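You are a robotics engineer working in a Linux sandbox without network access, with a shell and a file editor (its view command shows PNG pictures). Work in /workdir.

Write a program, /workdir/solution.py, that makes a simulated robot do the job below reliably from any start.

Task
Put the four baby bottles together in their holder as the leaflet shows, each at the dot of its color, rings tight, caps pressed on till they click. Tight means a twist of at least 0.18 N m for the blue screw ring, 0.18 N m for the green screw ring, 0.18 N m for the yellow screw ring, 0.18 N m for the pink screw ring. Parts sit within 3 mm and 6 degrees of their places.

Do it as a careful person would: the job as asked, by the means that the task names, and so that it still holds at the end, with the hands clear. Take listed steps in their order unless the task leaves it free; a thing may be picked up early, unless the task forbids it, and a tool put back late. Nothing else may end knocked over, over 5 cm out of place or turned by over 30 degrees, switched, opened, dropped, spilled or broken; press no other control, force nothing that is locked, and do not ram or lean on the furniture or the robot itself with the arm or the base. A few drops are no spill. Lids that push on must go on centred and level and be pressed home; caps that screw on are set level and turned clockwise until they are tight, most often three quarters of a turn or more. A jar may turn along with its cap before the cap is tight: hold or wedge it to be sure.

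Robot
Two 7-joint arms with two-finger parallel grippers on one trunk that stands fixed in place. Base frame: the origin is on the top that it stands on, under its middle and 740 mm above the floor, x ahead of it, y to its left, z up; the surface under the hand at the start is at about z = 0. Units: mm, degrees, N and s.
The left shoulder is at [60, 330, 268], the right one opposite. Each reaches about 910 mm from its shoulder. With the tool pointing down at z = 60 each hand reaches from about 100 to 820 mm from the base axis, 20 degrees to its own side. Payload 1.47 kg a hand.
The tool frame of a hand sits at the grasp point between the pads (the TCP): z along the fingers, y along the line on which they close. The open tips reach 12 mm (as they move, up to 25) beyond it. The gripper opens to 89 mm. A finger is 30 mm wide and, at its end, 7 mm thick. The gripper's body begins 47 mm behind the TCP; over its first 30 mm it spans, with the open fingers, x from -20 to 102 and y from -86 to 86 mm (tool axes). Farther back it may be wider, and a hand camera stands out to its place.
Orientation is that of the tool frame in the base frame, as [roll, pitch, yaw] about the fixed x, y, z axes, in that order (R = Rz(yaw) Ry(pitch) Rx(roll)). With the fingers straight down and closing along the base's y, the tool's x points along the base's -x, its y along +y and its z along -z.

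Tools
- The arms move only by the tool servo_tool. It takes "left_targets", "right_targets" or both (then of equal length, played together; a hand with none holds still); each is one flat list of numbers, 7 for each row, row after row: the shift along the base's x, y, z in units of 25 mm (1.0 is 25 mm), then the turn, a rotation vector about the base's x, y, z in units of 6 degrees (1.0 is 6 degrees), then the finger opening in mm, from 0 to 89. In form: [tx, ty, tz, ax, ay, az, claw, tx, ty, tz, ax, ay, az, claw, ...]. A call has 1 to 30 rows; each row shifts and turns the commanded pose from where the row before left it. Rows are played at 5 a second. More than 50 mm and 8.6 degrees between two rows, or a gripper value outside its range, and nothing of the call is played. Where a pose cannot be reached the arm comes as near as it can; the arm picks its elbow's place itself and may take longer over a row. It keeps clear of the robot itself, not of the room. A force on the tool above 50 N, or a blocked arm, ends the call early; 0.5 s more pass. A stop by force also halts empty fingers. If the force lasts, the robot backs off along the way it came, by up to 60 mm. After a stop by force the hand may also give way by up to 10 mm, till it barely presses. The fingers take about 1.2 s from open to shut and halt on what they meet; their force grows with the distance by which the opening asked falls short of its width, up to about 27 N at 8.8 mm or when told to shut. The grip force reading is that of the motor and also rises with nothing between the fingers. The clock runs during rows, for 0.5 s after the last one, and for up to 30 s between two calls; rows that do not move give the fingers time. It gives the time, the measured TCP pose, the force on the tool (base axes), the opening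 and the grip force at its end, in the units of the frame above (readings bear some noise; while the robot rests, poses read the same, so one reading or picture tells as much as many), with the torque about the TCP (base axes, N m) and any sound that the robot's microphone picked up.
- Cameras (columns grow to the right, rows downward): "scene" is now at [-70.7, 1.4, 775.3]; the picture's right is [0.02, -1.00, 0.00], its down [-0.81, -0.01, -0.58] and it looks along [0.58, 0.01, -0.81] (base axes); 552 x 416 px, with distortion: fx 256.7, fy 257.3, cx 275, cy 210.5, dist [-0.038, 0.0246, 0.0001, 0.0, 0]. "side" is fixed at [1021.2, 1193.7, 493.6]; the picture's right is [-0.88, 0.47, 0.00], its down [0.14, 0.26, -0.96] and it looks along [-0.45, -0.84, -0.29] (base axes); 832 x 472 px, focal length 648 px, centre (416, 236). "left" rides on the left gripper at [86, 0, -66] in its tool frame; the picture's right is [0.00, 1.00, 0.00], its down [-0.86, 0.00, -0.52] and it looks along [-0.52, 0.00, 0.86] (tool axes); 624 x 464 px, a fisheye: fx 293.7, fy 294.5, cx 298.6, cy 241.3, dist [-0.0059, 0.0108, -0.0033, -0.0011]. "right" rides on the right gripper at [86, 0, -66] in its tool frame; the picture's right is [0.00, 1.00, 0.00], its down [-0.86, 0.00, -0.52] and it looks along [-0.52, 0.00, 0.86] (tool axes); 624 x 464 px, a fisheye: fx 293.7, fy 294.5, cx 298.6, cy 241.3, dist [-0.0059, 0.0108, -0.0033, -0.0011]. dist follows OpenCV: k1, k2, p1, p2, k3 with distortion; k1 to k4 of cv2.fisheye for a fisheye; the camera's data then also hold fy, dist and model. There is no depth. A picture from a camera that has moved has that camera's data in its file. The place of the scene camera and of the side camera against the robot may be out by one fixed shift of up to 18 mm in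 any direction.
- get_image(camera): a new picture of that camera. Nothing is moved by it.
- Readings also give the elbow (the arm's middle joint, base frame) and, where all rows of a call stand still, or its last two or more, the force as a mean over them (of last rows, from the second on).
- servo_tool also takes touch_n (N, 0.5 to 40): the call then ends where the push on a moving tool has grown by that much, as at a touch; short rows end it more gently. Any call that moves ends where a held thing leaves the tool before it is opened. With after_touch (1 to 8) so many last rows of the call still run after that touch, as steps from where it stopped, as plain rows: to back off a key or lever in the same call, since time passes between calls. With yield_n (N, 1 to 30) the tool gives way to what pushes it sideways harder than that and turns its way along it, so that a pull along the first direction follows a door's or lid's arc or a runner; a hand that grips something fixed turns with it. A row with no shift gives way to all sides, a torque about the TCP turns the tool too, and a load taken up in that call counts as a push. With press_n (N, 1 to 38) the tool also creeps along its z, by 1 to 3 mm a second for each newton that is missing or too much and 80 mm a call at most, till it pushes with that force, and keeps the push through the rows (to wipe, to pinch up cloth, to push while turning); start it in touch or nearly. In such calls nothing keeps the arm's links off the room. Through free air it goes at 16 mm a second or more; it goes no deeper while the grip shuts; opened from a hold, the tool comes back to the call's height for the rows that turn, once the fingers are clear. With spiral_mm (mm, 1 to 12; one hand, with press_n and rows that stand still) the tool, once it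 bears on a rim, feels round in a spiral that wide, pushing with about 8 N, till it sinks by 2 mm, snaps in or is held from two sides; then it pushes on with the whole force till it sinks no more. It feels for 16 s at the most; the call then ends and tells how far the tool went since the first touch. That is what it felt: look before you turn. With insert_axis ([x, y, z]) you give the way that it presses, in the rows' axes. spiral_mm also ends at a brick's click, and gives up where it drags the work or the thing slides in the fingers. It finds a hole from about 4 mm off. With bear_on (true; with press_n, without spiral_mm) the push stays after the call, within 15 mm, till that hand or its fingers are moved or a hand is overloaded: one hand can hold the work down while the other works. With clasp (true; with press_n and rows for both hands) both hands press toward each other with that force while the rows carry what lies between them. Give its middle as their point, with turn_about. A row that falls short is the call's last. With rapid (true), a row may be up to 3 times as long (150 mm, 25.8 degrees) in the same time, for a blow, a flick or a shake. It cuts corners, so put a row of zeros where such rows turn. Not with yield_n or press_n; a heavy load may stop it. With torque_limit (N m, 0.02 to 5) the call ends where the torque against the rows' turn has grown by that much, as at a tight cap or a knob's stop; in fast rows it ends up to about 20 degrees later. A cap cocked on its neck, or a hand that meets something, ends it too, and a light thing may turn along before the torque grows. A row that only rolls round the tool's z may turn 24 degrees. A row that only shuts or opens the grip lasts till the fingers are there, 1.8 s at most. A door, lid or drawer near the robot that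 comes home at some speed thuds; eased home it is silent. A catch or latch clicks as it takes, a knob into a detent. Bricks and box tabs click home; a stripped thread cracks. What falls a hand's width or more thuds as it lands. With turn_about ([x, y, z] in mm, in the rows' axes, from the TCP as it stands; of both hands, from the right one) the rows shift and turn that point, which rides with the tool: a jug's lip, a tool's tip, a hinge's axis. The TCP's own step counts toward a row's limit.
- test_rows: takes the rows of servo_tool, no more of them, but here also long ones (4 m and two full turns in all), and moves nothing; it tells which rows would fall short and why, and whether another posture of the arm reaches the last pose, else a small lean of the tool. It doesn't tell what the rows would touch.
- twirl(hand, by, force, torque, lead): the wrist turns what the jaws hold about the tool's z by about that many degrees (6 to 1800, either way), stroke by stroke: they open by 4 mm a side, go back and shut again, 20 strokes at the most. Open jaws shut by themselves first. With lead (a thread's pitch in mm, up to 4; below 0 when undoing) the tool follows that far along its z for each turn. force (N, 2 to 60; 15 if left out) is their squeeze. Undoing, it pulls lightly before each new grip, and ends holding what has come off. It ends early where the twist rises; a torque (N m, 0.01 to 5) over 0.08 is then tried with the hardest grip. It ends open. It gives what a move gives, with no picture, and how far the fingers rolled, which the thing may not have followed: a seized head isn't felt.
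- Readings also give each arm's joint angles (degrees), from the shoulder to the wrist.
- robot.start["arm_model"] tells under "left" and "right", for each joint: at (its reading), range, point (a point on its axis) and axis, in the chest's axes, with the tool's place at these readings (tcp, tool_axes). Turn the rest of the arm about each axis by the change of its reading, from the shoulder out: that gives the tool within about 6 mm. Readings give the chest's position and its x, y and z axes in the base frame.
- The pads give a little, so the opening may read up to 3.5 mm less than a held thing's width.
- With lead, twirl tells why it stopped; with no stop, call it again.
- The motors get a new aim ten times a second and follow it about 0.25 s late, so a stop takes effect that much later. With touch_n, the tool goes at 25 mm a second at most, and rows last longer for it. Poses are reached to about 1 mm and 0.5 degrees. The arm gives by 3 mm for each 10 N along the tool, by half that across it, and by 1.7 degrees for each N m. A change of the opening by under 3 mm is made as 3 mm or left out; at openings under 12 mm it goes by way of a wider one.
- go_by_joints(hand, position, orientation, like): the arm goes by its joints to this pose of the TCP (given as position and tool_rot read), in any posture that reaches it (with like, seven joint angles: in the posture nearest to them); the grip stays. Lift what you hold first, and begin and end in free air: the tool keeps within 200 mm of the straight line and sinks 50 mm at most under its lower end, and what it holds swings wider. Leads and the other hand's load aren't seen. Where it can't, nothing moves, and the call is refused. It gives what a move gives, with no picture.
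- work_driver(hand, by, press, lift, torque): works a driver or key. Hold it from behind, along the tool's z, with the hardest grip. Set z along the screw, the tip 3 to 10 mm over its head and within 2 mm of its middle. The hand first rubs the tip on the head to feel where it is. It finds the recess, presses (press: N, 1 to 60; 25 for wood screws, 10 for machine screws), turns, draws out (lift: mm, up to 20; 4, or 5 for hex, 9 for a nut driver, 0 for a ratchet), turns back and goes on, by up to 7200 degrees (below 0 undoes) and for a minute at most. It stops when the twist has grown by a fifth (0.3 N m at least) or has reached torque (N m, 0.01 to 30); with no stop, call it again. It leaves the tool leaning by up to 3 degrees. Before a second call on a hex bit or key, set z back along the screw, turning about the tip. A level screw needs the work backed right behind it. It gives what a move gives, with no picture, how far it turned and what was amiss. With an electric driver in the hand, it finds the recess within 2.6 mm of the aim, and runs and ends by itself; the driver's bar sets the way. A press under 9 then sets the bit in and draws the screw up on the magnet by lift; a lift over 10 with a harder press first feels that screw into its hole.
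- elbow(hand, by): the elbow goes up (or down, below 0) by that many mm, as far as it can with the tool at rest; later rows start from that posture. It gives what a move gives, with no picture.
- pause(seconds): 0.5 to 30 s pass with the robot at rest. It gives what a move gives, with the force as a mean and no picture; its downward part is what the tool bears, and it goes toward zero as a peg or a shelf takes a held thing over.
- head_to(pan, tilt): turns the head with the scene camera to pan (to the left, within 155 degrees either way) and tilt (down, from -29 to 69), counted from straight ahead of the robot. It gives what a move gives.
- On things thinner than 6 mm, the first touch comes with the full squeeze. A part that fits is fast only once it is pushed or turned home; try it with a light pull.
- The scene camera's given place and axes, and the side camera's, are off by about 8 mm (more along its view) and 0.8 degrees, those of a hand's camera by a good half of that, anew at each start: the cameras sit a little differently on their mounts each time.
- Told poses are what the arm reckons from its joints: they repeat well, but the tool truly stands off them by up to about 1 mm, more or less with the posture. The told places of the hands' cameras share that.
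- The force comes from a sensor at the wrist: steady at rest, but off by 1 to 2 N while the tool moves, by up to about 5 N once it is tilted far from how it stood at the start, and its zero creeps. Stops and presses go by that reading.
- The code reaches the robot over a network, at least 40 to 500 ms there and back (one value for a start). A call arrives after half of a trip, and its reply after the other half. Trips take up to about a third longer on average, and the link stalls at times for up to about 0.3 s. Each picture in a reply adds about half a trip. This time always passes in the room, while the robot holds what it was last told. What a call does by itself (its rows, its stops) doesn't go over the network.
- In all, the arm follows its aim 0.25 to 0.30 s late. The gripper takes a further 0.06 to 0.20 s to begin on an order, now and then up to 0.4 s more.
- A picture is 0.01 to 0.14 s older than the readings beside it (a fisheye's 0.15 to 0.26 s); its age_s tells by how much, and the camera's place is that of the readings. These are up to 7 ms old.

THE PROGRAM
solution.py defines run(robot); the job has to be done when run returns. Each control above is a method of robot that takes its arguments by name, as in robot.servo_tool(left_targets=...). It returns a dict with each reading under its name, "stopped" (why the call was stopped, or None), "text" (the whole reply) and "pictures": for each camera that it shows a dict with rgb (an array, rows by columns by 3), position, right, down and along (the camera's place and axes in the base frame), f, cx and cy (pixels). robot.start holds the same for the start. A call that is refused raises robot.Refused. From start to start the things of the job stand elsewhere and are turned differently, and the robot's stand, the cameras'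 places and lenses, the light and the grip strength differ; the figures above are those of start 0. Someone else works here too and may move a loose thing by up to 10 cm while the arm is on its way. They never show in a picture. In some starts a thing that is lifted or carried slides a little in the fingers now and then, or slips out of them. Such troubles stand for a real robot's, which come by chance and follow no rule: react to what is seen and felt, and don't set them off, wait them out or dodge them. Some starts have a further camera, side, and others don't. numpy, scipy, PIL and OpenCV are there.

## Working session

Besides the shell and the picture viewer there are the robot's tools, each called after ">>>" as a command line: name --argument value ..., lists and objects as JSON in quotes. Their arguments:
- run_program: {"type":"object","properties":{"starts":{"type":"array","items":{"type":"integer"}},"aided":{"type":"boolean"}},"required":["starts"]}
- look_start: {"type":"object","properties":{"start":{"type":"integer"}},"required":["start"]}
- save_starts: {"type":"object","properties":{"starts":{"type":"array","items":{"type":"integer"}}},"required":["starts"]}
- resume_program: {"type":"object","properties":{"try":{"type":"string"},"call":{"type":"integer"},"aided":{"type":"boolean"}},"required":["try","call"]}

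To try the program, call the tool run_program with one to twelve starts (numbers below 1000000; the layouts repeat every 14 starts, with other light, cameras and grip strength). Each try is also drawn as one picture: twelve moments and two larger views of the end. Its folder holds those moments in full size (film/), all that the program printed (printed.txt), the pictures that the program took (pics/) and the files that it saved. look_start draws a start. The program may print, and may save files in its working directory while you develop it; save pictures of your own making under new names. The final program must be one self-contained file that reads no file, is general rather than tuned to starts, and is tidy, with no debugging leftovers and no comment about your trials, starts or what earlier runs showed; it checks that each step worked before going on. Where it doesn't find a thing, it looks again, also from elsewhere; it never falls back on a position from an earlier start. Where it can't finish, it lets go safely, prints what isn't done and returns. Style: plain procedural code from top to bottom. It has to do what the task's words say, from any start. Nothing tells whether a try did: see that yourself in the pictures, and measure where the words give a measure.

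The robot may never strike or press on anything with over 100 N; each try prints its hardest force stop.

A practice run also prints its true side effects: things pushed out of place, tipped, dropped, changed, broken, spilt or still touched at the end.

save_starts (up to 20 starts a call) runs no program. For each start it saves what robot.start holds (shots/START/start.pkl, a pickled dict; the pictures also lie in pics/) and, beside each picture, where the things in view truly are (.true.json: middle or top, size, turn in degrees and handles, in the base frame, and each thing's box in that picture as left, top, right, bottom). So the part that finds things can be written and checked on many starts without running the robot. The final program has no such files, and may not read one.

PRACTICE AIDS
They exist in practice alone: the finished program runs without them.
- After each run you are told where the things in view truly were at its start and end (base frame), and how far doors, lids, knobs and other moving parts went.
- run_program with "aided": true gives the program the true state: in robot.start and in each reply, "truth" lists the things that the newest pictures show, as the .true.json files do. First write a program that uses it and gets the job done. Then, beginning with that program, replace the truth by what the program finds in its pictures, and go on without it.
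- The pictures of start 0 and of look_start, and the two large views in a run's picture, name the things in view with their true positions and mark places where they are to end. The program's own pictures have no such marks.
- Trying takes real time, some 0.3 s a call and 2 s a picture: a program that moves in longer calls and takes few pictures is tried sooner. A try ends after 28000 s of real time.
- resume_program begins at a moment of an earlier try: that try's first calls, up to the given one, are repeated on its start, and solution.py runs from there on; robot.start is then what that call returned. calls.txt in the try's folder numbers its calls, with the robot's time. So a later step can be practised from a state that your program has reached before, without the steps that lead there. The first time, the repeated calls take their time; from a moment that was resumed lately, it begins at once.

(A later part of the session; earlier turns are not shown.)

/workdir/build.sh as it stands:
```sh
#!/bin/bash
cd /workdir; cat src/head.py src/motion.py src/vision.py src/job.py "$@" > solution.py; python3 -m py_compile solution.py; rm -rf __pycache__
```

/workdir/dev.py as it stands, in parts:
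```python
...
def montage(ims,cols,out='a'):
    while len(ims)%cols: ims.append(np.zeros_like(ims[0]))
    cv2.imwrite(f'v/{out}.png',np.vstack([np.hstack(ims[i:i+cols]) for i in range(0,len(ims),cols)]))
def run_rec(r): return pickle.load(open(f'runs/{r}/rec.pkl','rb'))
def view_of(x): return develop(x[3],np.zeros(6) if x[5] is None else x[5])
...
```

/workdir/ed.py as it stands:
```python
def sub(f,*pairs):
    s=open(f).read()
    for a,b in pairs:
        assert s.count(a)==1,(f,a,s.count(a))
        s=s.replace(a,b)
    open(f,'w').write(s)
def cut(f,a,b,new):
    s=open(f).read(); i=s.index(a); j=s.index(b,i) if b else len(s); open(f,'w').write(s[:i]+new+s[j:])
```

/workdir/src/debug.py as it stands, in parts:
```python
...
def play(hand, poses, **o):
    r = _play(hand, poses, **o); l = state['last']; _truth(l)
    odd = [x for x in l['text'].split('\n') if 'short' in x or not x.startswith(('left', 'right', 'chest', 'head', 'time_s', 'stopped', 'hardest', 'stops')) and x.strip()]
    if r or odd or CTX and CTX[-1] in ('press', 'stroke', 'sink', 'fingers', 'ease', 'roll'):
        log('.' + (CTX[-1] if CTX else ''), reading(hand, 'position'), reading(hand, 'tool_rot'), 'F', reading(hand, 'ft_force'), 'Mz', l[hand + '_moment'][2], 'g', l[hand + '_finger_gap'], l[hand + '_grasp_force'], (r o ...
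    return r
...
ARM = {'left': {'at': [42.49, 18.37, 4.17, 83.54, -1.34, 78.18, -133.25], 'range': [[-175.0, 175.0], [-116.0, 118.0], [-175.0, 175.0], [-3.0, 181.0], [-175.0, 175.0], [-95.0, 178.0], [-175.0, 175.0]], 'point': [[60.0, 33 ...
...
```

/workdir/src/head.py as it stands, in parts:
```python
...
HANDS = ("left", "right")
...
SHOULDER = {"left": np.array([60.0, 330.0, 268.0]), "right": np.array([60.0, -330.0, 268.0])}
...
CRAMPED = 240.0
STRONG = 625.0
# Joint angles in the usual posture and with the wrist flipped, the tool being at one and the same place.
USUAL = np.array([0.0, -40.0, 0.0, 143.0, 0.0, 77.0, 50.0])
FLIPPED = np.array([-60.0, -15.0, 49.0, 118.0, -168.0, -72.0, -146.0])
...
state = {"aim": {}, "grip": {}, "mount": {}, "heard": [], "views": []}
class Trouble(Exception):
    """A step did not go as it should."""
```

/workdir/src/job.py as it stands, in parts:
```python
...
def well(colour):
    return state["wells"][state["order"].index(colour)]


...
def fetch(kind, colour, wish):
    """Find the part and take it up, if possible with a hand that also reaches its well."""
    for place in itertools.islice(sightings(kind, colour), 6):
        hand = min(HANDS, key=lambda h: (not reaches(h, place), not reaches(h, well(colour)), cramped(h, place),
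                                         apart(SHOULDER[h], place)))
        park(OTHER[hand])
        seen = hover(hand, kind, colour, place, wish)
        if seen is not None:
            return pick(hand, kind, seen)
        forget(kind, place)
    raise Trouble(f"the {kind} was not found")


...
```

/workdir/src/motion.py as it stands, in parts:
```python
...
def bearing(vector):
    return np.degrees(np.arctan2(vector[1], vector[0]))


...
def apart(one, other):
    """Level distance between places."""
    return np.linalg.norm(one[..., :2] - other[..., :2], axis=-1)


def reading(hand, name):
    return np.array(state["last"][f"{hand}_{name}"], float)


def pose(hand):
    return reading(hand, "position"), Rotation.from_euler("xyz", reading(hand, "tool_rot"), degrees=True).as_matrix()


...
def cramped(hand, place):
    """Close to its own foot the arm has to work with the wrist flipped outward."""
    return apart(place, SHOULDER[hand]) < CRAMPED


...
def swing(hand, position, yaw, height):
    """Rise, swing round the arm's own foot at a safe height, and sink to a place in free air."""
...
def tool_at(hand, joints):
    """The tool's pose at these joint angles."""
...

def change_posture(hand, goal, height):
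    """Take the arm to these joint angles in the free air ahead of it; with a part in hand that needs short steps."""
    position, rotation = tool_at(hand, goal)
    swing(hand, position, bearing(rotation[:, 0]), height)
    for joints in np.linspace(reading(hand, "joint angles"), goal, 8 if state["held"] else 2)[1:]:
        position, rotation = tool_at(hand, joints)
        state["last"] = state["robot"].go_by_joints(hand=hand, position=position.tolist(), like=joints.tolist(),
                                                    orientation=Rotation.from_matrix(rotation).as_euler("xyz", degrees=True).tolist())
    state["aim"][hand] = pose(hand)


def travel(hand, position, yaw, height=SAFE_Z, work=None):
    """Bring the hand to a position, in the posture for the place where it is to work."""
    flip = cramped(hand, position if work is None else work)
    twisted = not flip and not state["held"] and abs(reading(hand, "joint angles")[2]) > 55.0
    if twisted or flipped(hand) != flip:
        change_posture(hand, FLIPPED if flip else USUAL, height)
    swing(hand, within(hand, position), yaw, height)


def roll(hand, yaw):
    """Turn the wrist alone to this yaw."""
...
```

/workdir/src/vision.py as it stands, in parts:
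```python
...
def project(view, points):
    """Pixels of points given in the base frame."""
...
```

>>> run_program --starts '[145,161,162,164,165,166]' --aided true

```text
start 145: the program ran to its end; ended at 93 s after 43 calls; force stops 0; side effects: baby bottle blue is still touched; picture: runs/031_start145/film.png
truly, at the start (base frame, mm): bottle holder middle [198.0, -252.0, 16.0], turned 90.0 degrees; blue baby bottle middle [223.0, -549.0, 60.0], turned 86.0 degrees; vent tube middle [307.0, -663.0, 52.0], turned 86.0 degrees; rubber nipple middle [296.0, -24.0, 28.0], turned 90.0 degrees; green baby bottle middle [136.0, -591.0, 60.0], turned 86.0 degrees; vent tube middle [311.0, -607.0, 52.0], turned 86.0 degrees; rubber nipple middle [296.0, 60.0, 28.0], turned 90.0 degrees; yellow baby bottle middle [142.0, -499.0, 60.0], turned 86.0 degrees; vent tube middle [315.0, -551.0, 52.0], turned 86.0 degrees; rubber nipple middle [296.0, 144.0, 28.0], turned 90.0 degrees; pink baby bottle middle [217.0, -640.0, 60.0], turned 86.0 degrees; vent tube middle [319.0, -495.0, 52.0], turned 86.0 degrees; rubber nipple middle [296.0, 228.0, 28.0], turned 90.0 degrees; blue screw ring middle [212.0, 144.0, 19.0], turned 90.0 degrees; blue bottle cap middle [126.0, 60.0, 33.0], turned 90.0 degrees; green screw ring middle [212.0, -24.0, 19.0], turned 90.0 degrees
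truly, at the end (base frame, mm): bottle holder middle [198.0, -252.0, 16.0], turned 90.0 degrees; blue baby bottle middle [620.0, -313.0, 436.0], turned -106.0 degrees; vent tube middle [307.0, -663.0, 52.0], turned 86.0 degrees; rubber nipple middle [296.0, -24.0, 28.0], turned 90.0 degrees; green baby bottle middle [136.0, -591.0, 60.0], turned 86.0 degrees; vent tube middle [311.0, -607.0, 52.0], turned 86.0 degrees; rubber nipple middle [296.0, 60.0, 28.0], turned 90.0 degrees; yellow baby bottle middle [142.0, -499.0, 60.0], turned 86.0 degrees; vent tube middle [315.0, -551.0, 52.0], turned 86.0 degrees; rubber nipple middle [296.0, 144.0, 28.0], turned 90.0 degrees; pink baby bottle middle [217.0, -640.0, 60.0], turned 86.0 degrees; vent tube middle [319.0, -495.0, 52.0], turned 86.0 degrees; rubber nipple middle [296.0, 228.0, 28.0], turned 90.0 degrees; blue screw ring middle [212.0, 144.0, 19.0], turned 90.0 degrees; blue bottle cap middle [126.0, 60.0, 33.0], turned 90.0 degrees; green screw ring middle [212.0, -24.0, 19.0], turned 90.0 degrees
stopped: it found no way there; nothing moved
not done: the pink bottle, from its bottle on
not done: the yellow bottle, from its bottle on
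not done: the green bottle, from its bottle on
not done: the blue bottle, from its bottle on

start 161: the program ran to its end; ended at 658 s after 307 calls; force stops 0; side effects: baby vent green on the floor; picture: runs/031_start161/film.png
truly, at the start (base frame, mm): bottle holder middle [411.0, -1.0, 16.0], turned 96.0 degrees; blue baby bottle middle [456.0, -306.0, 60.0], turned 90.0 degrees; vent tube middle [549.0, -413.0, 52.0], turned 90.0 degrees; rubber nipple middle [546.0, 226.0, 28.0], turned 90.0 degrees; green baby bottle middle [373.0, -355.0, 60.0], turned 90.0 degrees; vent tube middle [549.0, -357.0, 52.0], turned 90.0 degrees; rubber nipple middle [546.0, 310.0, 28.0], turned 90.0 degrees; yellow baby bottle middle [372.0, -263.0, 60.0], turned 90.0 degrees; vent tube middle [548.0, -301.0, 52.0], turned 90.0 degrees; rubber nipple middle [546.0, 394.0, 28.0], turned 90.0 degrees; pink baby bottle middle [457.0, -398.0, 60.0], turned 90.0 degrees; vent tube middle [548.0, -245.0, 52.0], turned 90.0 degrees; rubber nipple middle [546.0, 478.0, 28.0], turned 90.0 degrees; blue screw ring middle [462.0, 394.0, 19.0], turned 90.0 degrees; blue bottle cap middle [376.0, 310.0, 33.0], turned 90.0 degrees; green screw ring middle [462.0, 226.0, 19.0], turned 90.0 degrees
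truly, at the end (base frame, mm): bottle holder middle [411.0, -1.0, 16.0], turned 96.0 degrees; blue baby bottle middle [417.0, -128.0, 60.0], turned 98.0 degrees; vent tube middle [290.0, 56.0, 28.0], turned 119.0 degrees; rubber nipple middle [416.0, 293.0, 21.0], turned -6.0 degrees; green baby bottle middle [496.0, -183.0, 27.0], turned 106.0 degrees; vent tube middle [998.0, 192.0, -728.0], turned -41.0 degrees; rubber nipple middle [444.0, 174.0, 24.0], turned 113.0 degrees; yellow baby bottle middle [298.0, -150.0, 27.0], turned 2.0 degrees; vent tube middle [417.0, -128.0, 79.0], turned 107.0 degrees; rubber nipple middle [551.0, 166.0, 11.0], turned -96.0 degrees; pink baby bottle middle [391.0, 125.0, 60.0], turned 95.0 degrees; vent tube middle [552.0, -185.0, 12.0], turned -173.0 degrees; rubber nipple middle [536.0, 459.0, 28.0], turned 89.0 degrees; blue screw ring middle [497.0, 160.0, 9.0], turned -34.0 degrees; blue bottle cap middle [294.0, -79.0, 26.0], turned -55.0 degrees; green screw ring middle [358.0, -83.0, 15.0], turned -111.0 degrees
not done: the pink bottle, from its bottle on
not done: the yellow bottle, from its bottle on
not done: the green bottle, from its bottle on
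not done: the blue bottle, from its bottle on

start 162: the program ran to its end; ended at 682 s after 295 calls; force stops 0; side effects: none; picture: runs/031_start162/film.png
truly, at the start (base frame, mm): bottle holder middle [438.0, -16.0, 16.0], turned 78.0 degrees; blue baby bottle middle [450.0, -299.0, 60.0], turned 93.0 degrees; vent tube middle [549.0, -401.0, 52.0], turned 93.0 degrees; rubber nipple middle [546.0, 226.0, 28.0], turned 90.0 degrees; green baby bottle middle [369.0, -352.0, 60.0], turned 93.0 degrees; vent tube middle [545.0, -346.0, 52.0], turned 93.0 degrees; rubber nipple middle [546.0, 310.0, 28.0], turned 90.0 degrees; yellow baby bottle middle [364.0, -260.0, 60.0], turned 93.0 degrees; vent tube middle [542.0, -290.0, 52.0], turned 93.0 degrees; rubber nipple middle [546.0, 394.0, 28.0], turned 90.0 degrees; pink baby bottle middle [456.0, -391.0, 60.0], turned 93.0 degrees; vent tube middle [538.0, -234.0, 52.0], turned 93.0 degrees; rubber nipple middle [546.0, 478.0, 28.0], turned 90.0 degrees; blue screw ring middle [462.0, 394.0, 19.0], turned 90.0 degrees; blue bottle cap middle [376.0, 310.0, 33.0], turned 90.0 degrees; green screw ring middle [462.0, 226.0, 19.0], turned 90.0 degrees
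truly, at the end (base frame, mm): bottle holder middle [439.0, -16.0, 16.0], turned 78.0 degrees; blue baby bottle middle [405.0, -140.0, 60.0], turned 80.0 degrees; vent tube middle [505.0, -248.0, 22.0], turned 65.0 degrees; rubber nipple middle [428.0, -57.0, 21.0], turned -100.0 degrees; green baby bottle middle [354.0, -390.0, 37.0], turned 163.0 degrees; vent tube middle [579.0, -191.0, 12.0], turned 90.0 degrees; rubber nipple middle [502.0, 170.0, 14.0], turned -83.0 degrees; yellow baby bottle middle [363.0, -260.0, 60.0], turned 89.0 degrees; vent tube middle [405.0, -141.0, 79.0], turned 80.0 degrees; rubber nipple middle [528.0, 314.0, 28.0], turned 99.0 degrees; pink baby bottle middle [460.0, 110.0, 60.0], turned 80.0 degrees; vent tube middle [580.0, 111.0, 12.0], turned 63.0 degrees; rubber nipple middle [417.0, 378.0, 21.0], turned -104.0 degrees; blue screw ring middle [360.0, -183.0, 16.0], turned -149.0 degrees; blue bottle cap middle [309.0, 155.0, 23.0], turned -71.0 degrees; green screw ring middle [461.0, 232.0, 19.0], turned 86.0 degrees
not done: the pink bottle, from its bottle on
not done: the yellow bottle, from its bottle on
not done: the green bottle, from its bottle on
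not done: the blue bottle, from its bottle on

start 164: the program ran to its end; ended at 630 s after 298 calls; force stops 0; side effects: none; picture: runs/031_start164/film.png
truly, at the start (base frame, mm): bottle holder middle [430.0, -5.0, 16.0], turned 90.0 degrees; blue baby bottle middle [452.0, -305.0, 60.0], turned 89.0 degrees; vent tube middle [543.0, -414.0, 52.0], turned 89.0 degrees; rubber nipple middle [546.0, 226.0, 28.0], turned 90.0 degrees; green baby bottle middle [368.0, -353.0, 60.0], turned 89.0 degrees; vent tube middle [543.0, -358.0, 52.0], turned 89.0 degrees; rubber nipple middle [546.0, 310.0, 28.0], turned 90.0 degrees; yellow baby bottle middle [368.0, -261.0, 60.0], turned 89.0 degrees; vent tube middle [544.0, -302.0, 52.0], turned 89.0 degrees; rubber nipple middle [546.0, 394.0, 28.0], turned 90.0 degrees; pink baby bottle middle [451.0, -397.0, 60.0], turned 89.0 degrees; vent tube middle [545.0, -246.0, 52.0], turned 89.0 degrees; rubber nipple middle [546.0, 478.0, 28.0], turned 90.0 degrees; blue screw ring middle [462.0, 394.0, 19.0], turned 90.0 degrees; blue bottle cap middle [376.0, 310.0, 33.0], turned 90.0 degrees; green screw ring middle [462.0, 226.0, 19.0], turned 90.0 degrees
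truly, at the end (base frame, mm): bottle holder middle [431.0, -5.0, 16.0], turned 90.0 degrees; blue baby bottle middle [424.0, -133.0, 60.0], turned 88.0 degrees; vent tube middle [543.0, -414.0, 52.0], turned 70.0 degrees; rubber nipple middle [484.0, 15.0, 26.0], turned 90.0 degrees; green baby bottle middle [316.0, -30.0, 27.0], turned 6.0 degrees; vent tube middle [462.0, -203.0, 39.0], turned -25.0 degrees; rubber nipple middle [488.0, 102.0, 11.0], turned 33.0 degrees; yellow baby bottle middle [418.0, -46.0, 56.0], turned 116.0 degrees; vent tube middle [496.0, -133.0, 17.0], turned 97.0 degrees; rubber nipple middle [484.0, 132.0, 16.0], turned -148.0 degrees; pink baby bottle middle [423.0, 121.0, 60.0], turned 89.0 degrees; vent tube middle [423.0, -133.0, 79.0], turned 88.0 degrees; rubber nipple middle [522.0, 358.0, 28.0], turned 81.0 degrees; blue screw ring middle [456.0, 171.0, 19.0], turned 88.0 degrees; blue bottle cap middle [363.0, 59.0, 23.0], turned -35.0 degrees; green screw ring middle [470.0, 225.0, 19.0], turned 91.0 degrees
not done: the pink bottle, from its bottle on
not done: the yellow bottle, from its bottle on
not done: the green bottle, from its bottle on
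not done: the blue bottle, from its bottle on

start 165: the program ran to its end; ended at 530 s after 281 calls; force stops 0; side effects: none; picture: runs/031_start165/film.png
truly, at the start (base frame, mm): bottle holder middle [395.0, -101.0, 16.0], turned 85.0 degrees; blue baby bottle middle [457.0, -396.0, 60.0], turned 95.0 degrees; vent tube middle [558.0, -496.0, 52.0], turned 95.0 degrees; rubber nipple middle [546.0, 126.0, 28.0], turned 90.0 degrees; green baby bottle middle [377.0, -451.0, 60.0], turned 95.0 degrees; vent tube middle [553.0, -440.0, 52.0], turned 95.0 degrees; rubber nipple middle [546.0, 210.0, 28.0], turned 90.0 degrees; yellow baby bottle middle [369.0, -360.0, 60.0], turned 95.0 degrees; vent tube middle [548.0, -384.0, 52.0], turned 95.0 degrees; rubber nipple middle [546.0, 294.0, 28.0], turned 90.0 degrees; pink baby bottle middle [465.0, -488.0, 60.0], turned 95.0 degrees; vent tube middle [543.0, -329.0, 52.0], turned 95.0 degrees; rubber nipple middle [546.0, 378.0, 28.0], turned 90.0 degrees; blue screw ring middle [462.0, 294.0, 19.0], turned 90.0 degrees; blue bottle cap middle [376.0, 210.0, 33.0], turned 90.0 degrees; green screw ring middle [462.0, 126.0, 19.0], turned 90.0 degrees
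truly, at the end (base frame, mm): bottle holder middle [395.0, -101.0, 16.0], turned 85.0 degrees; blue baby bottle middle [376.0, -227.0, 60.0], turned 83.0 degrees; vent tube middle [457.0, -203.0, 12.0], turned -173.0 degrees; rubber nipple middle [499.0, 66.0, 11.0], turned 38.0 degrees; green baby bottle middle [507.0, -334.0, 37.0], turned -155.0 degrees; vent tube middle [463.0, -305.0, 17.0], turned 154.0 degrees; rubber nipple middle [445.0, -9.0, 28.0], turned 90.0 degrees; yellow baby bottle middle [384.0, -143.0, 60.0], turned 74.0 degrees; vent tube middle [536.0, -210.0, 39.0], turned -175.0 degrees; rubber nipple middle [450.0, -35.0, 19.0], turned -120.0 degrees; pink baby bottle middle [400.0, 26.0, 60.0], turned 90.0 degrees; vent tube middle [376.0, -227.0, 79.0], turned 91.0 degrees; rubber nipple middle [546.0, 378.0, 28.0], turned 90.0 degrees; blue screw ring middle [384.0, -182.0, 121.0], turned 91.0 degrees; blue bottle cap middle [393.0, 193.0, 36.0], turned -76.0 degrees; green screw ring middle [463.0, 137.0, 19.0], turned 88.0 degrees
not done: the pink bottle, from its bottle on
not done: the yellow bottle, from its bottle on
not done: the green bottle, from its bottle on
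not done: the blue bottle, from its bottle on

start 166: the program ran to its end; ended at 616 s after 324 calls; force stops 0; side effects: none; picture: runs/031_start166/film.png
truly, at the start (base frame, mm): bottle holder middle [367.0, -18.0, 16.0], turned 98.0 degrees; blue baby bottle middle [447.0, -297.0, 60.0], turned 92.0 degrees; vent tube middle [543.0, -401.0, 52.0], turned 92.0 degrees; rubber nipple middle [546.0, 226.0, 28.0], turned 90.0 degrees; green baby bottle middle [365.0, -348.0, 60.0], turned 92.0 degrees; vent tube middle [541.0, -345.0, 52.0], turned 92.0 degrees; rubber nipple middle [546.0, 310.0, 28.0], turned 90.0 degrees; yellow baby bottle middle [361.0, -256.0, 60.0], turned 92.0 degrees; vent tube middle [539.0, -289.0, 52.0], turned 92.0 degrees; rubber nipple middle [546.0, 394.0, 28.0], turned 90.0 degrees; pink baby bottle middle [451.0, -389.0, 60.0], turned 92.0 degrees; vent tube middle [536.0, -233.0, 52.0], turned 92.0 degrees; rubber nipple middle [546.0, 478.0, 28.0], turned 90.0 degrees; blue screw ring middle [462.0, 394.0, 19.0], turned 90.0 degrees; blue bottle cap middle [376.0, 310.0, 33.0], turned 90.0 degrees; green screw ring middle [462.0, 226.0, 19.0], turned 90.0 degrees
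truly, at the end (base frame, mm): bottle holder middle [367.0, -18.0, 16.0], turned 98.0 degrees; blue baby bottle middle [378.0, -145.0, 60.0], turned 97.0 degrees; vent tube middle [403.0, 8.0, 17.0], turned 98.0 degrees; rubber nipple middle [473.0, 2.0, 11.0], turned 155.0 degrees; green baby bottle middle [284.0, -48.0, 27.0], turned 2.0 degrees; vent tube middle [293.0, -158.0, 12.0], turned -100.0 degrees; rubber nipple middle [386.0, 180.0, 11.0], turned -87.0 degrees; yellow baby bottle middle [338.0, -32.0, 58.0], turned -133.0 degrees; vent tube middle [377.0, -145.0, 79.0], turned 112.0 degrees; rubber nipple middle [477.0, 29.0, 11.0], turned -24.0 degrees; pink baby bottle middle [342.0, 106.0, 60.0], turned 101.0 degrees; vent tube middle [454.0, -127.0, 12.0], turned 165.0 degrees; rubber nipple middle [508.0, 368.0, 21.0], turned 135.0 degrees; blue screw ring middle [424.0, 71.0, 11.0], turned -178.0 degrees; blue bottle cap middle [477.0, -351.0, 33.0], turned 112.0 degrees; green screw ring middle [572.0, -179.0, 9.0], turned 35.0 degrees
not done: the pink bottle, from its bottle on
not done: the yellow bottle, from its bottle on
not done: the green bottle, from its bottle on
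not done: the blue bottle, from its bottle on
```

```bash
cd /workdir && tail -5 runs/031_start145/calls.txt; tail -6 runs/031_start145/log.txt | cut -c1-200; cat > /tmp/v.py <<'E'
from dev import *
ims=[]
for s in (161,162,164,165,166):
    R=run_rec(f'031_start{s}'); E=[x for x in R if 'end' in x[0]]
    # top-down mosaic at z=15 from the nearest camera
    X,Y=np.meshgrid(np.arange(660,230,-1.),np.arange(520,-480,-1.),indexing='ij'); P=np.stack([X,Y,X*0+15],-1)
    best=np.full(X.shape,1e9); out=np.zeros(X.shape+(3,),np.uint8)
    for x in E:
        v=view_of(x); px=project(v,P); d=apart(P,v['eye']-[30,0,0]); m=d<best
        rgb=x[3]['rgb']; im=cv2.remap(np.clip(rgb*(220/np.percentile(rgb,98)),0,255).astype(np.uint8),px.astype(np.float32),None,cv2.INTER_CUBIC); out[m]=im[m]; best[m]=d[m]
    ims.append(out[...,::-1].copy()); cv2.putText(ims[-1],str(s),(5,20),0,.7,(0,0,255),2)
    T={}
    for x in E:
        for t in x[9]: T[t['name'],tuple(np.round(t['centre']))]=t
    print(s,[(t['name'].split()[-1],t['tilt'],round(t['centre'][2])) for t in T.values()])
montage(ims,2)
E
./py /tmp/v.py
```

```text
38 86.1 s servo_tool
39 87.6 s go_by_joints
40 89.2 s go_by_joints
41 90.8 s go_by_joints
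42 92.7 s go_by_joints
81     .fingers [221.1,-547.8,79.7] [-180.0,0.0,0.7] F [0.3,0.0,0.6] Mz 0.00 g 53.60 24.50  
83    TRUE pick blue baby bottle [2.0,0.3,20.2] tilt 0 exp [0.7,0.0,19.7]
83   >set_on (blue)
83     >change_posture (right [-60.0,-15.0,49.0,118.0,-168.0,-72.0,-146.0] 200)
86       TRUE swing blue baby bottle [2.0,0.3,19.3] tilt 0 exp [0.7,0.0,19.7]
93  mounts [-2.2,2.7,2.7,0.2,0.3,0.3] [-3.0,0.0,-1.2,0.1,-0.1,-0.0]
161 [('holder', 0, 16), ('bottle', 0, 60), ('tube', 106, 28), ('nipple', 115, 21), ('bottle', 90, 27), ('tube', 77, -728), ('nipple', 22, 24), ('bottle', 90, 27), ('tube', 0, 79), ('nipple', 115, 11), ('bottle', 0, 60), ('tube', 77, 12), ('nipple', 0, 28), ('ring', 0, 9), ('cap', 114, 26), ('ring', 164, 15)]
162 [('holder', 0, 16), ('bottle', 0, 60), ('tube', 77, 22), ('nipple', 115, 21), ('bottle', 90, 37), ('tube', 77, 12), ('nipple', 132, 14), ('bottle', 0, 60), ('tube', 0, 79), ('nipple', 0, 28), ('bottle', 0, 60), ('tube', 77, 12), ('nipple', 115, 21), ('ring', 163, 16), ('cap', 180, 23), ('ring', 0, 19)]
164 [('holder', 0, 16), ('bottle', 0, 60), ('tube', 0, 52), ('nipple', 35, 26), ('bottle', 90, 27), ('tube', 180, 39), ('nipple', 115, 11), ('bottle', 95, 56), ('tube', 85, 17), ('nipple', 144, 16), ('bottle', 0, 60), ('tube', 0, 79), ('nipple', 0, 28), ('ring', 0, 19), ('cap', 180, 23), ('ring', 0, 19)]
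165 [('holder', 0, 16), ('bottle', 0, 60), ('tube', 77, 12), ('nipple', 115, 11), ('bottle', 89, 37), ('tube', 85, 17), ('nipple', 0, 28), ('bottle', 0, 60), ('tube', 180, 39), ('nipple', 93, 19), ('bottle', 0, 60), ('tube', 0, 79), ('nipple', 0, 28), ('ring', 3, 121), ('cap', 128, 36), ('ring', 0, 19)]
166 [('holder', 0, 16), ('bottle', 0, 60), ('tube', 85, 17), ('nipple', 115, 11), ('bottle', 90, 27), ('tube', 77, 12), ('nipple', 115, 11), ('bottle', 100, 58), ('tube', 0, 79), ('nipple', 115, 11), ('bottle', 0, 60), ('tube', 77, 12), ('nipple', 115, 21), ('ring', 176, 11), ('cap', 0, 33), ('ring', 180, 9)]
```

View /workdir/v/a.png

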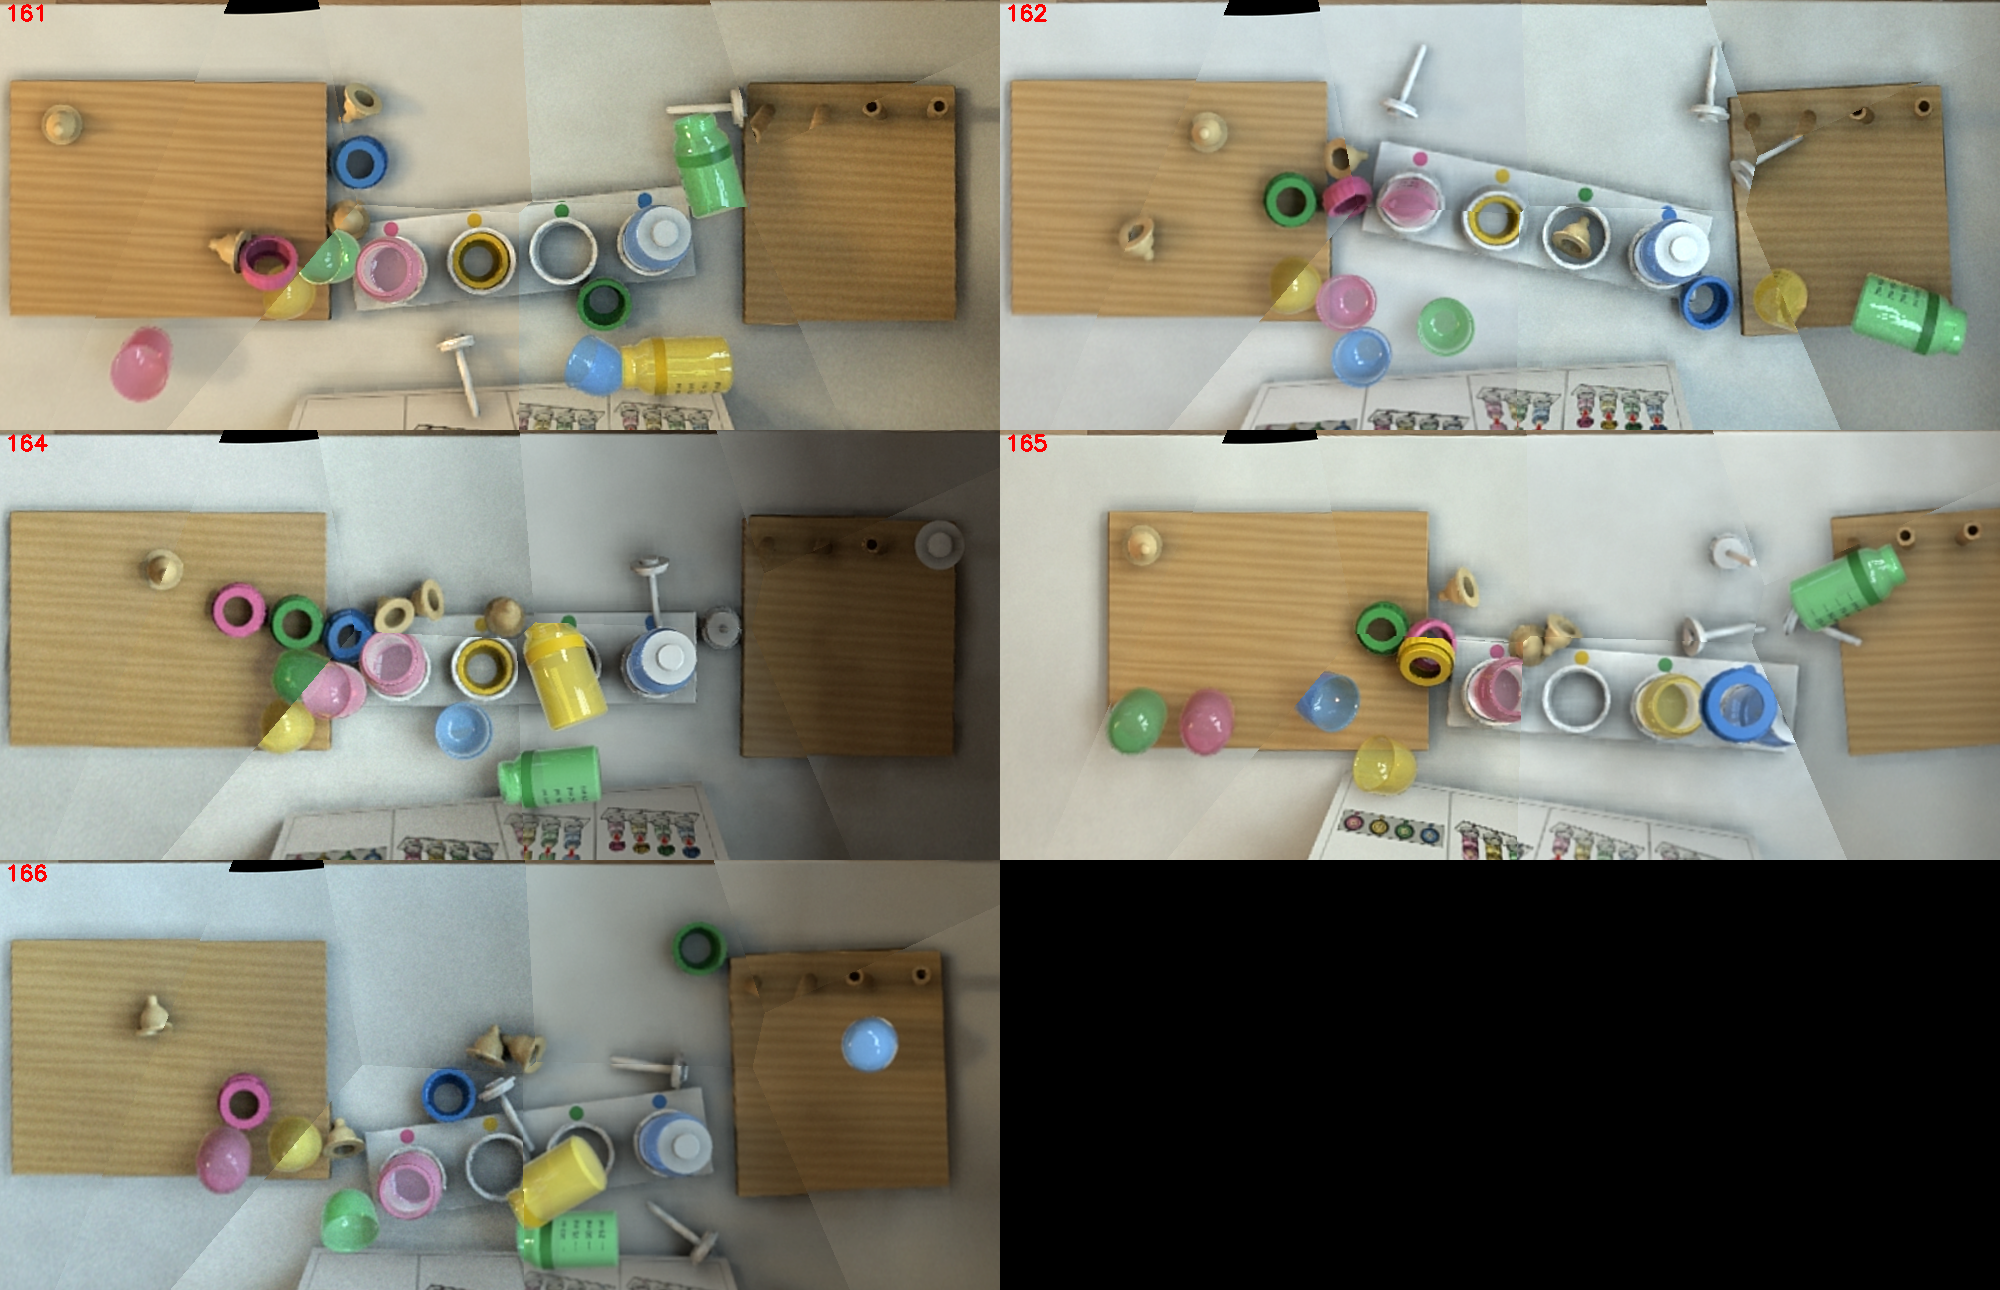

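```bash
cd /workdir && cat > /tmp/x5.py <<'E'

def run(robot):
    state.update(robot=robot, last=robot.start, held=None, model=ARM)
    for hand in HANDS: state["grip"][hand], state["aim"][hand] = 0., pose(hand)
    h='right'
    def show(t): print(t,reading(h,'position').round(),reading(h,'tool_rot').round(),reading(h,'joint angles').round(),reading(h,'finger_gap'),state['last']['stopped'],round(state['last']['time_s']))
    def go(q,t):
        p,r=tool_at(h,q)
        try:
            state['last']=robot.go_by_joints(hand=h,position=p.tolist(),orientation=Rotation.from_matrix(r).as_euler('xyz',degrees=True).tolist(),like=[float(x) for x in q]); show(t); return True
        except robot.Refused as e: print(t,'refused',q.round(),p.round(),str(e)[:100])
    show('pre'); a=reading(h,'joint angles')
    for t in (0.05,0.1,0.2,0.3,0.4,0.6,0.8,1): go(a+(FLIPPED-a)*t,f'part{t}')
    for goal in (FLIPPED,USUAL,FLIPPED):
        state['aim'][h]=pose(h); a=reading(h,'joint angles')
        n=int(np.abs(goal-a).max()/3)+2
        play(h,[tool_at(h,q) for q in np.linspace(a,goal,n)[1:]]); show('servo'); print([x for x in state['last']['text'].split('\n') if 'short' in x])
E
./build.sh src/debug.py /tmp/x5.py
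```

```text
(no output)
```

>>> resume_program --try "runs/031_start145" --call 42

```text
start 145: the program ran to its end; ended at 143 s after 16 calls; force stops 0; side effects: baby bottle blue is still touched; picture: runs/032_start145/film.png
truly, at the start (base frame, mm): bottle holder middle [198.0, -252.0, 16.0], turned 90.0 degrees; blue baby bottle middle [223.0, -549.0, 60.0], turned 86.0 degrees; vent tube middle [307.0, -663.0, 52.0], turned 86.0 degrees; rubber nipple middle [296.0, -24.0, 28.0], turned 90.0 degrees; green baby bottle middle [136.0, -591.0, 60.0], turned 86.0 degrees; vent tube middle [311.0, -607.0, 52.0], turned 86.0 degrees; rubber nipple middle [296.0, 60.0, 28.0], turned 90.0 degrees; yellow baby bottle middle [142.0, -499.0, 60.0], turned 86.0 degrees; vent tube middle [315.0, -551.0, 52.0], turned 86.0 degrees; rubber nipple middle [296.0, 144.0, 28.0], turned 90.0 degrees; pink baby bottle middle [217.0, -640.0, 60.0], turned 86.0 degrees; vent tube middle [319.0, -495.0, 52.0], turned 86.0 degrees; rubber nipple middle [296.0, 228.0, 28.0], turned 90.0 degrees; blue screw ring middle [212.0, 144.0, 19.0], turned 90.0 degrees; blue bottle cap middle [126.0, 60.0, 33.0], turned 90.0 degrees; green screw ring middle [212.0, -24.0, 19.0], turned 90.0 degrees
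truly, at the end (base frame, mm): bottle holder middle [198.0, -252.0, 16.0], turned 90.0 degrees; blue baby bottle middle [343.0, -333.0, 262.0], turned 36.0 degrees; vent tube middle [307.0, -663.0, 52.0], turned 86.0 degrees; rubber nipple middle [296.0, -24.0, 28.0], turned 90.0 degrees; green baby bottle middle [136.0, -591.0, 60.0], turned 86.0 degrees; vent tube middle [311.0, -607.0, 52.0], turned 86.0 degrees; rubber nipple middle [296.0, 60.0, 28.0], turned 90.0 degrees; yellow baby bottle middle [142.0, -499.0, 60.0], turned 86.0 degrees; vent tube middle [315.0, -551.0, 52.0], turned 86.0 degrees; rubber nipple middle [296.0, 144.0, 28.0], turned 90.0 degrees; pink baby bottle middle [217.0, -640.0, 60.0], turned 86.0 degrees; vent tube middle [319.0, -495.0, 52.0], turned 86.0 degrees; rubber nipple middle [296.0, 228.0, 28.0], turned 90.0 degrees; blue screw ring middle [212.0, 144.0, 19.0], turned 90.0 degrees; blue bottle cap middle [126.0, 60.0, 33.0], turned 90.0 degrees; green screw ring middle [212.0, -24.0, 19.0], turned 90.0 degrees
pre [ 603. -308.  443.] [167.  74. 153.] [-53. -29.  41. 127. -89.  -6. -70.] 53.6 None 93
part0.05 [ 600. -295.  436.] [-171.   72.  179.] [-50. -27.  39. 127. -93.  -8. -74.] 53.6 None 94
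part0.1 [ 596. -285.  422.] [-156.   68. -162.] [-54. -28.  42. 127. -96. -13. -78.] 53.6 None 95
part0.2 [ 584. -265.  397.] [-141.   58. -138.] [ -54.  -26.   43.  125. -105.  -19.  -85.] 53.6 None 96
part0.3 [ 565. -252.  372.] [-137.   46. -124.] [ -54.  -24.   42.  125. -113.  -25.  -92.] 53.6 None 97
part0.4 [ 541. -245.  345.] [-138.   34. -113.] [ -54.  -23.   43.  123. -122.  -32.  -99.] 53.6 None 98
part0.6 [ 480. -251.  303.] [-146.   14.  -93.] [ -53.  -19.   43.  121. -139.  -44. -113.] 53.6 None 100
part0.8 [ 411. -282.  278.] [-161.    2.  -71.] [ -54.  -17.   45.  120. -154.  -58. -129.] 53.6 None 101
part1 [ 343. -332.  281.] [-180.   -0.  -50.] [ -63.  -16.   51.  118. -167.  -72. -147.] 53.6 None 102
servo [ 342. -331.  281.] [-179.    0.  -50.] [ -62.  -16.   50.  118. -167.  -72. -148.] 53.6 None 103
[]
servo [ 338. -330.  278.] [180.  -0. -50.] [-108.  -59.   57.  125. -134.  -95.  165.] 53.6 None 119
[]
servo [ 342. -331.  281.] [-180.   -0.  -50.] [ -28.  -10.   24.  118. -176.  -71. -136.] 53.6 None 143
[]
```

```bash
cd /workdir && cat > /tmp/e.py <<'E'
from ed import *
cut('src/motion.py','def change_posture','def travel','''def change_posture(hand, goal, height):
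    """Take the arm to these joint angles in the free air ahead of it, in shorter steps where a long one is refused."""
    position, rotation = tool_at(hand, goal)
    swing(hand, position, bearing(rotation[:, 0]), height)
    start, share, step = reading(hand, "joint angles"), 0.0, 0.125 if state["held"] else 1.0
    while share < 1.0:
        joints = start + (goal - start) * min(share + step, 1.0)
        position, rotation = tool_at(hand, joints)
        angles = Rotation.from_matrix(rotation).as_euler("xyz", degrees=True)
        try:
            state["last"] = state["robot"].go_by_joints(hand=hand, position=position.tolist(), orientation=angles.tolist(),
                                                        like=joints.tolist())
            share += step
        except state["robot"].Refused:
            step /= 2.0
            if step < 0.01:
                raise Trouble(f"the {hand} arm could not change its posture") from None
    state["aim"][hand] = pose(hand)


''')
sub('src/job.py',('''cramped(h, place),
                                         apart(SHOULDER[h], place)))''','''cramped(h, place),
                                         cramped(h, well(colour)), apart(SHOULDER[h], place)))'''))
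sub('src/head.py',('STRONG = 625.0','STRONG = 650.0'))
E
./py /tmp/e.py; ./build.sh src/debug.py
```

```text
(no output)
```

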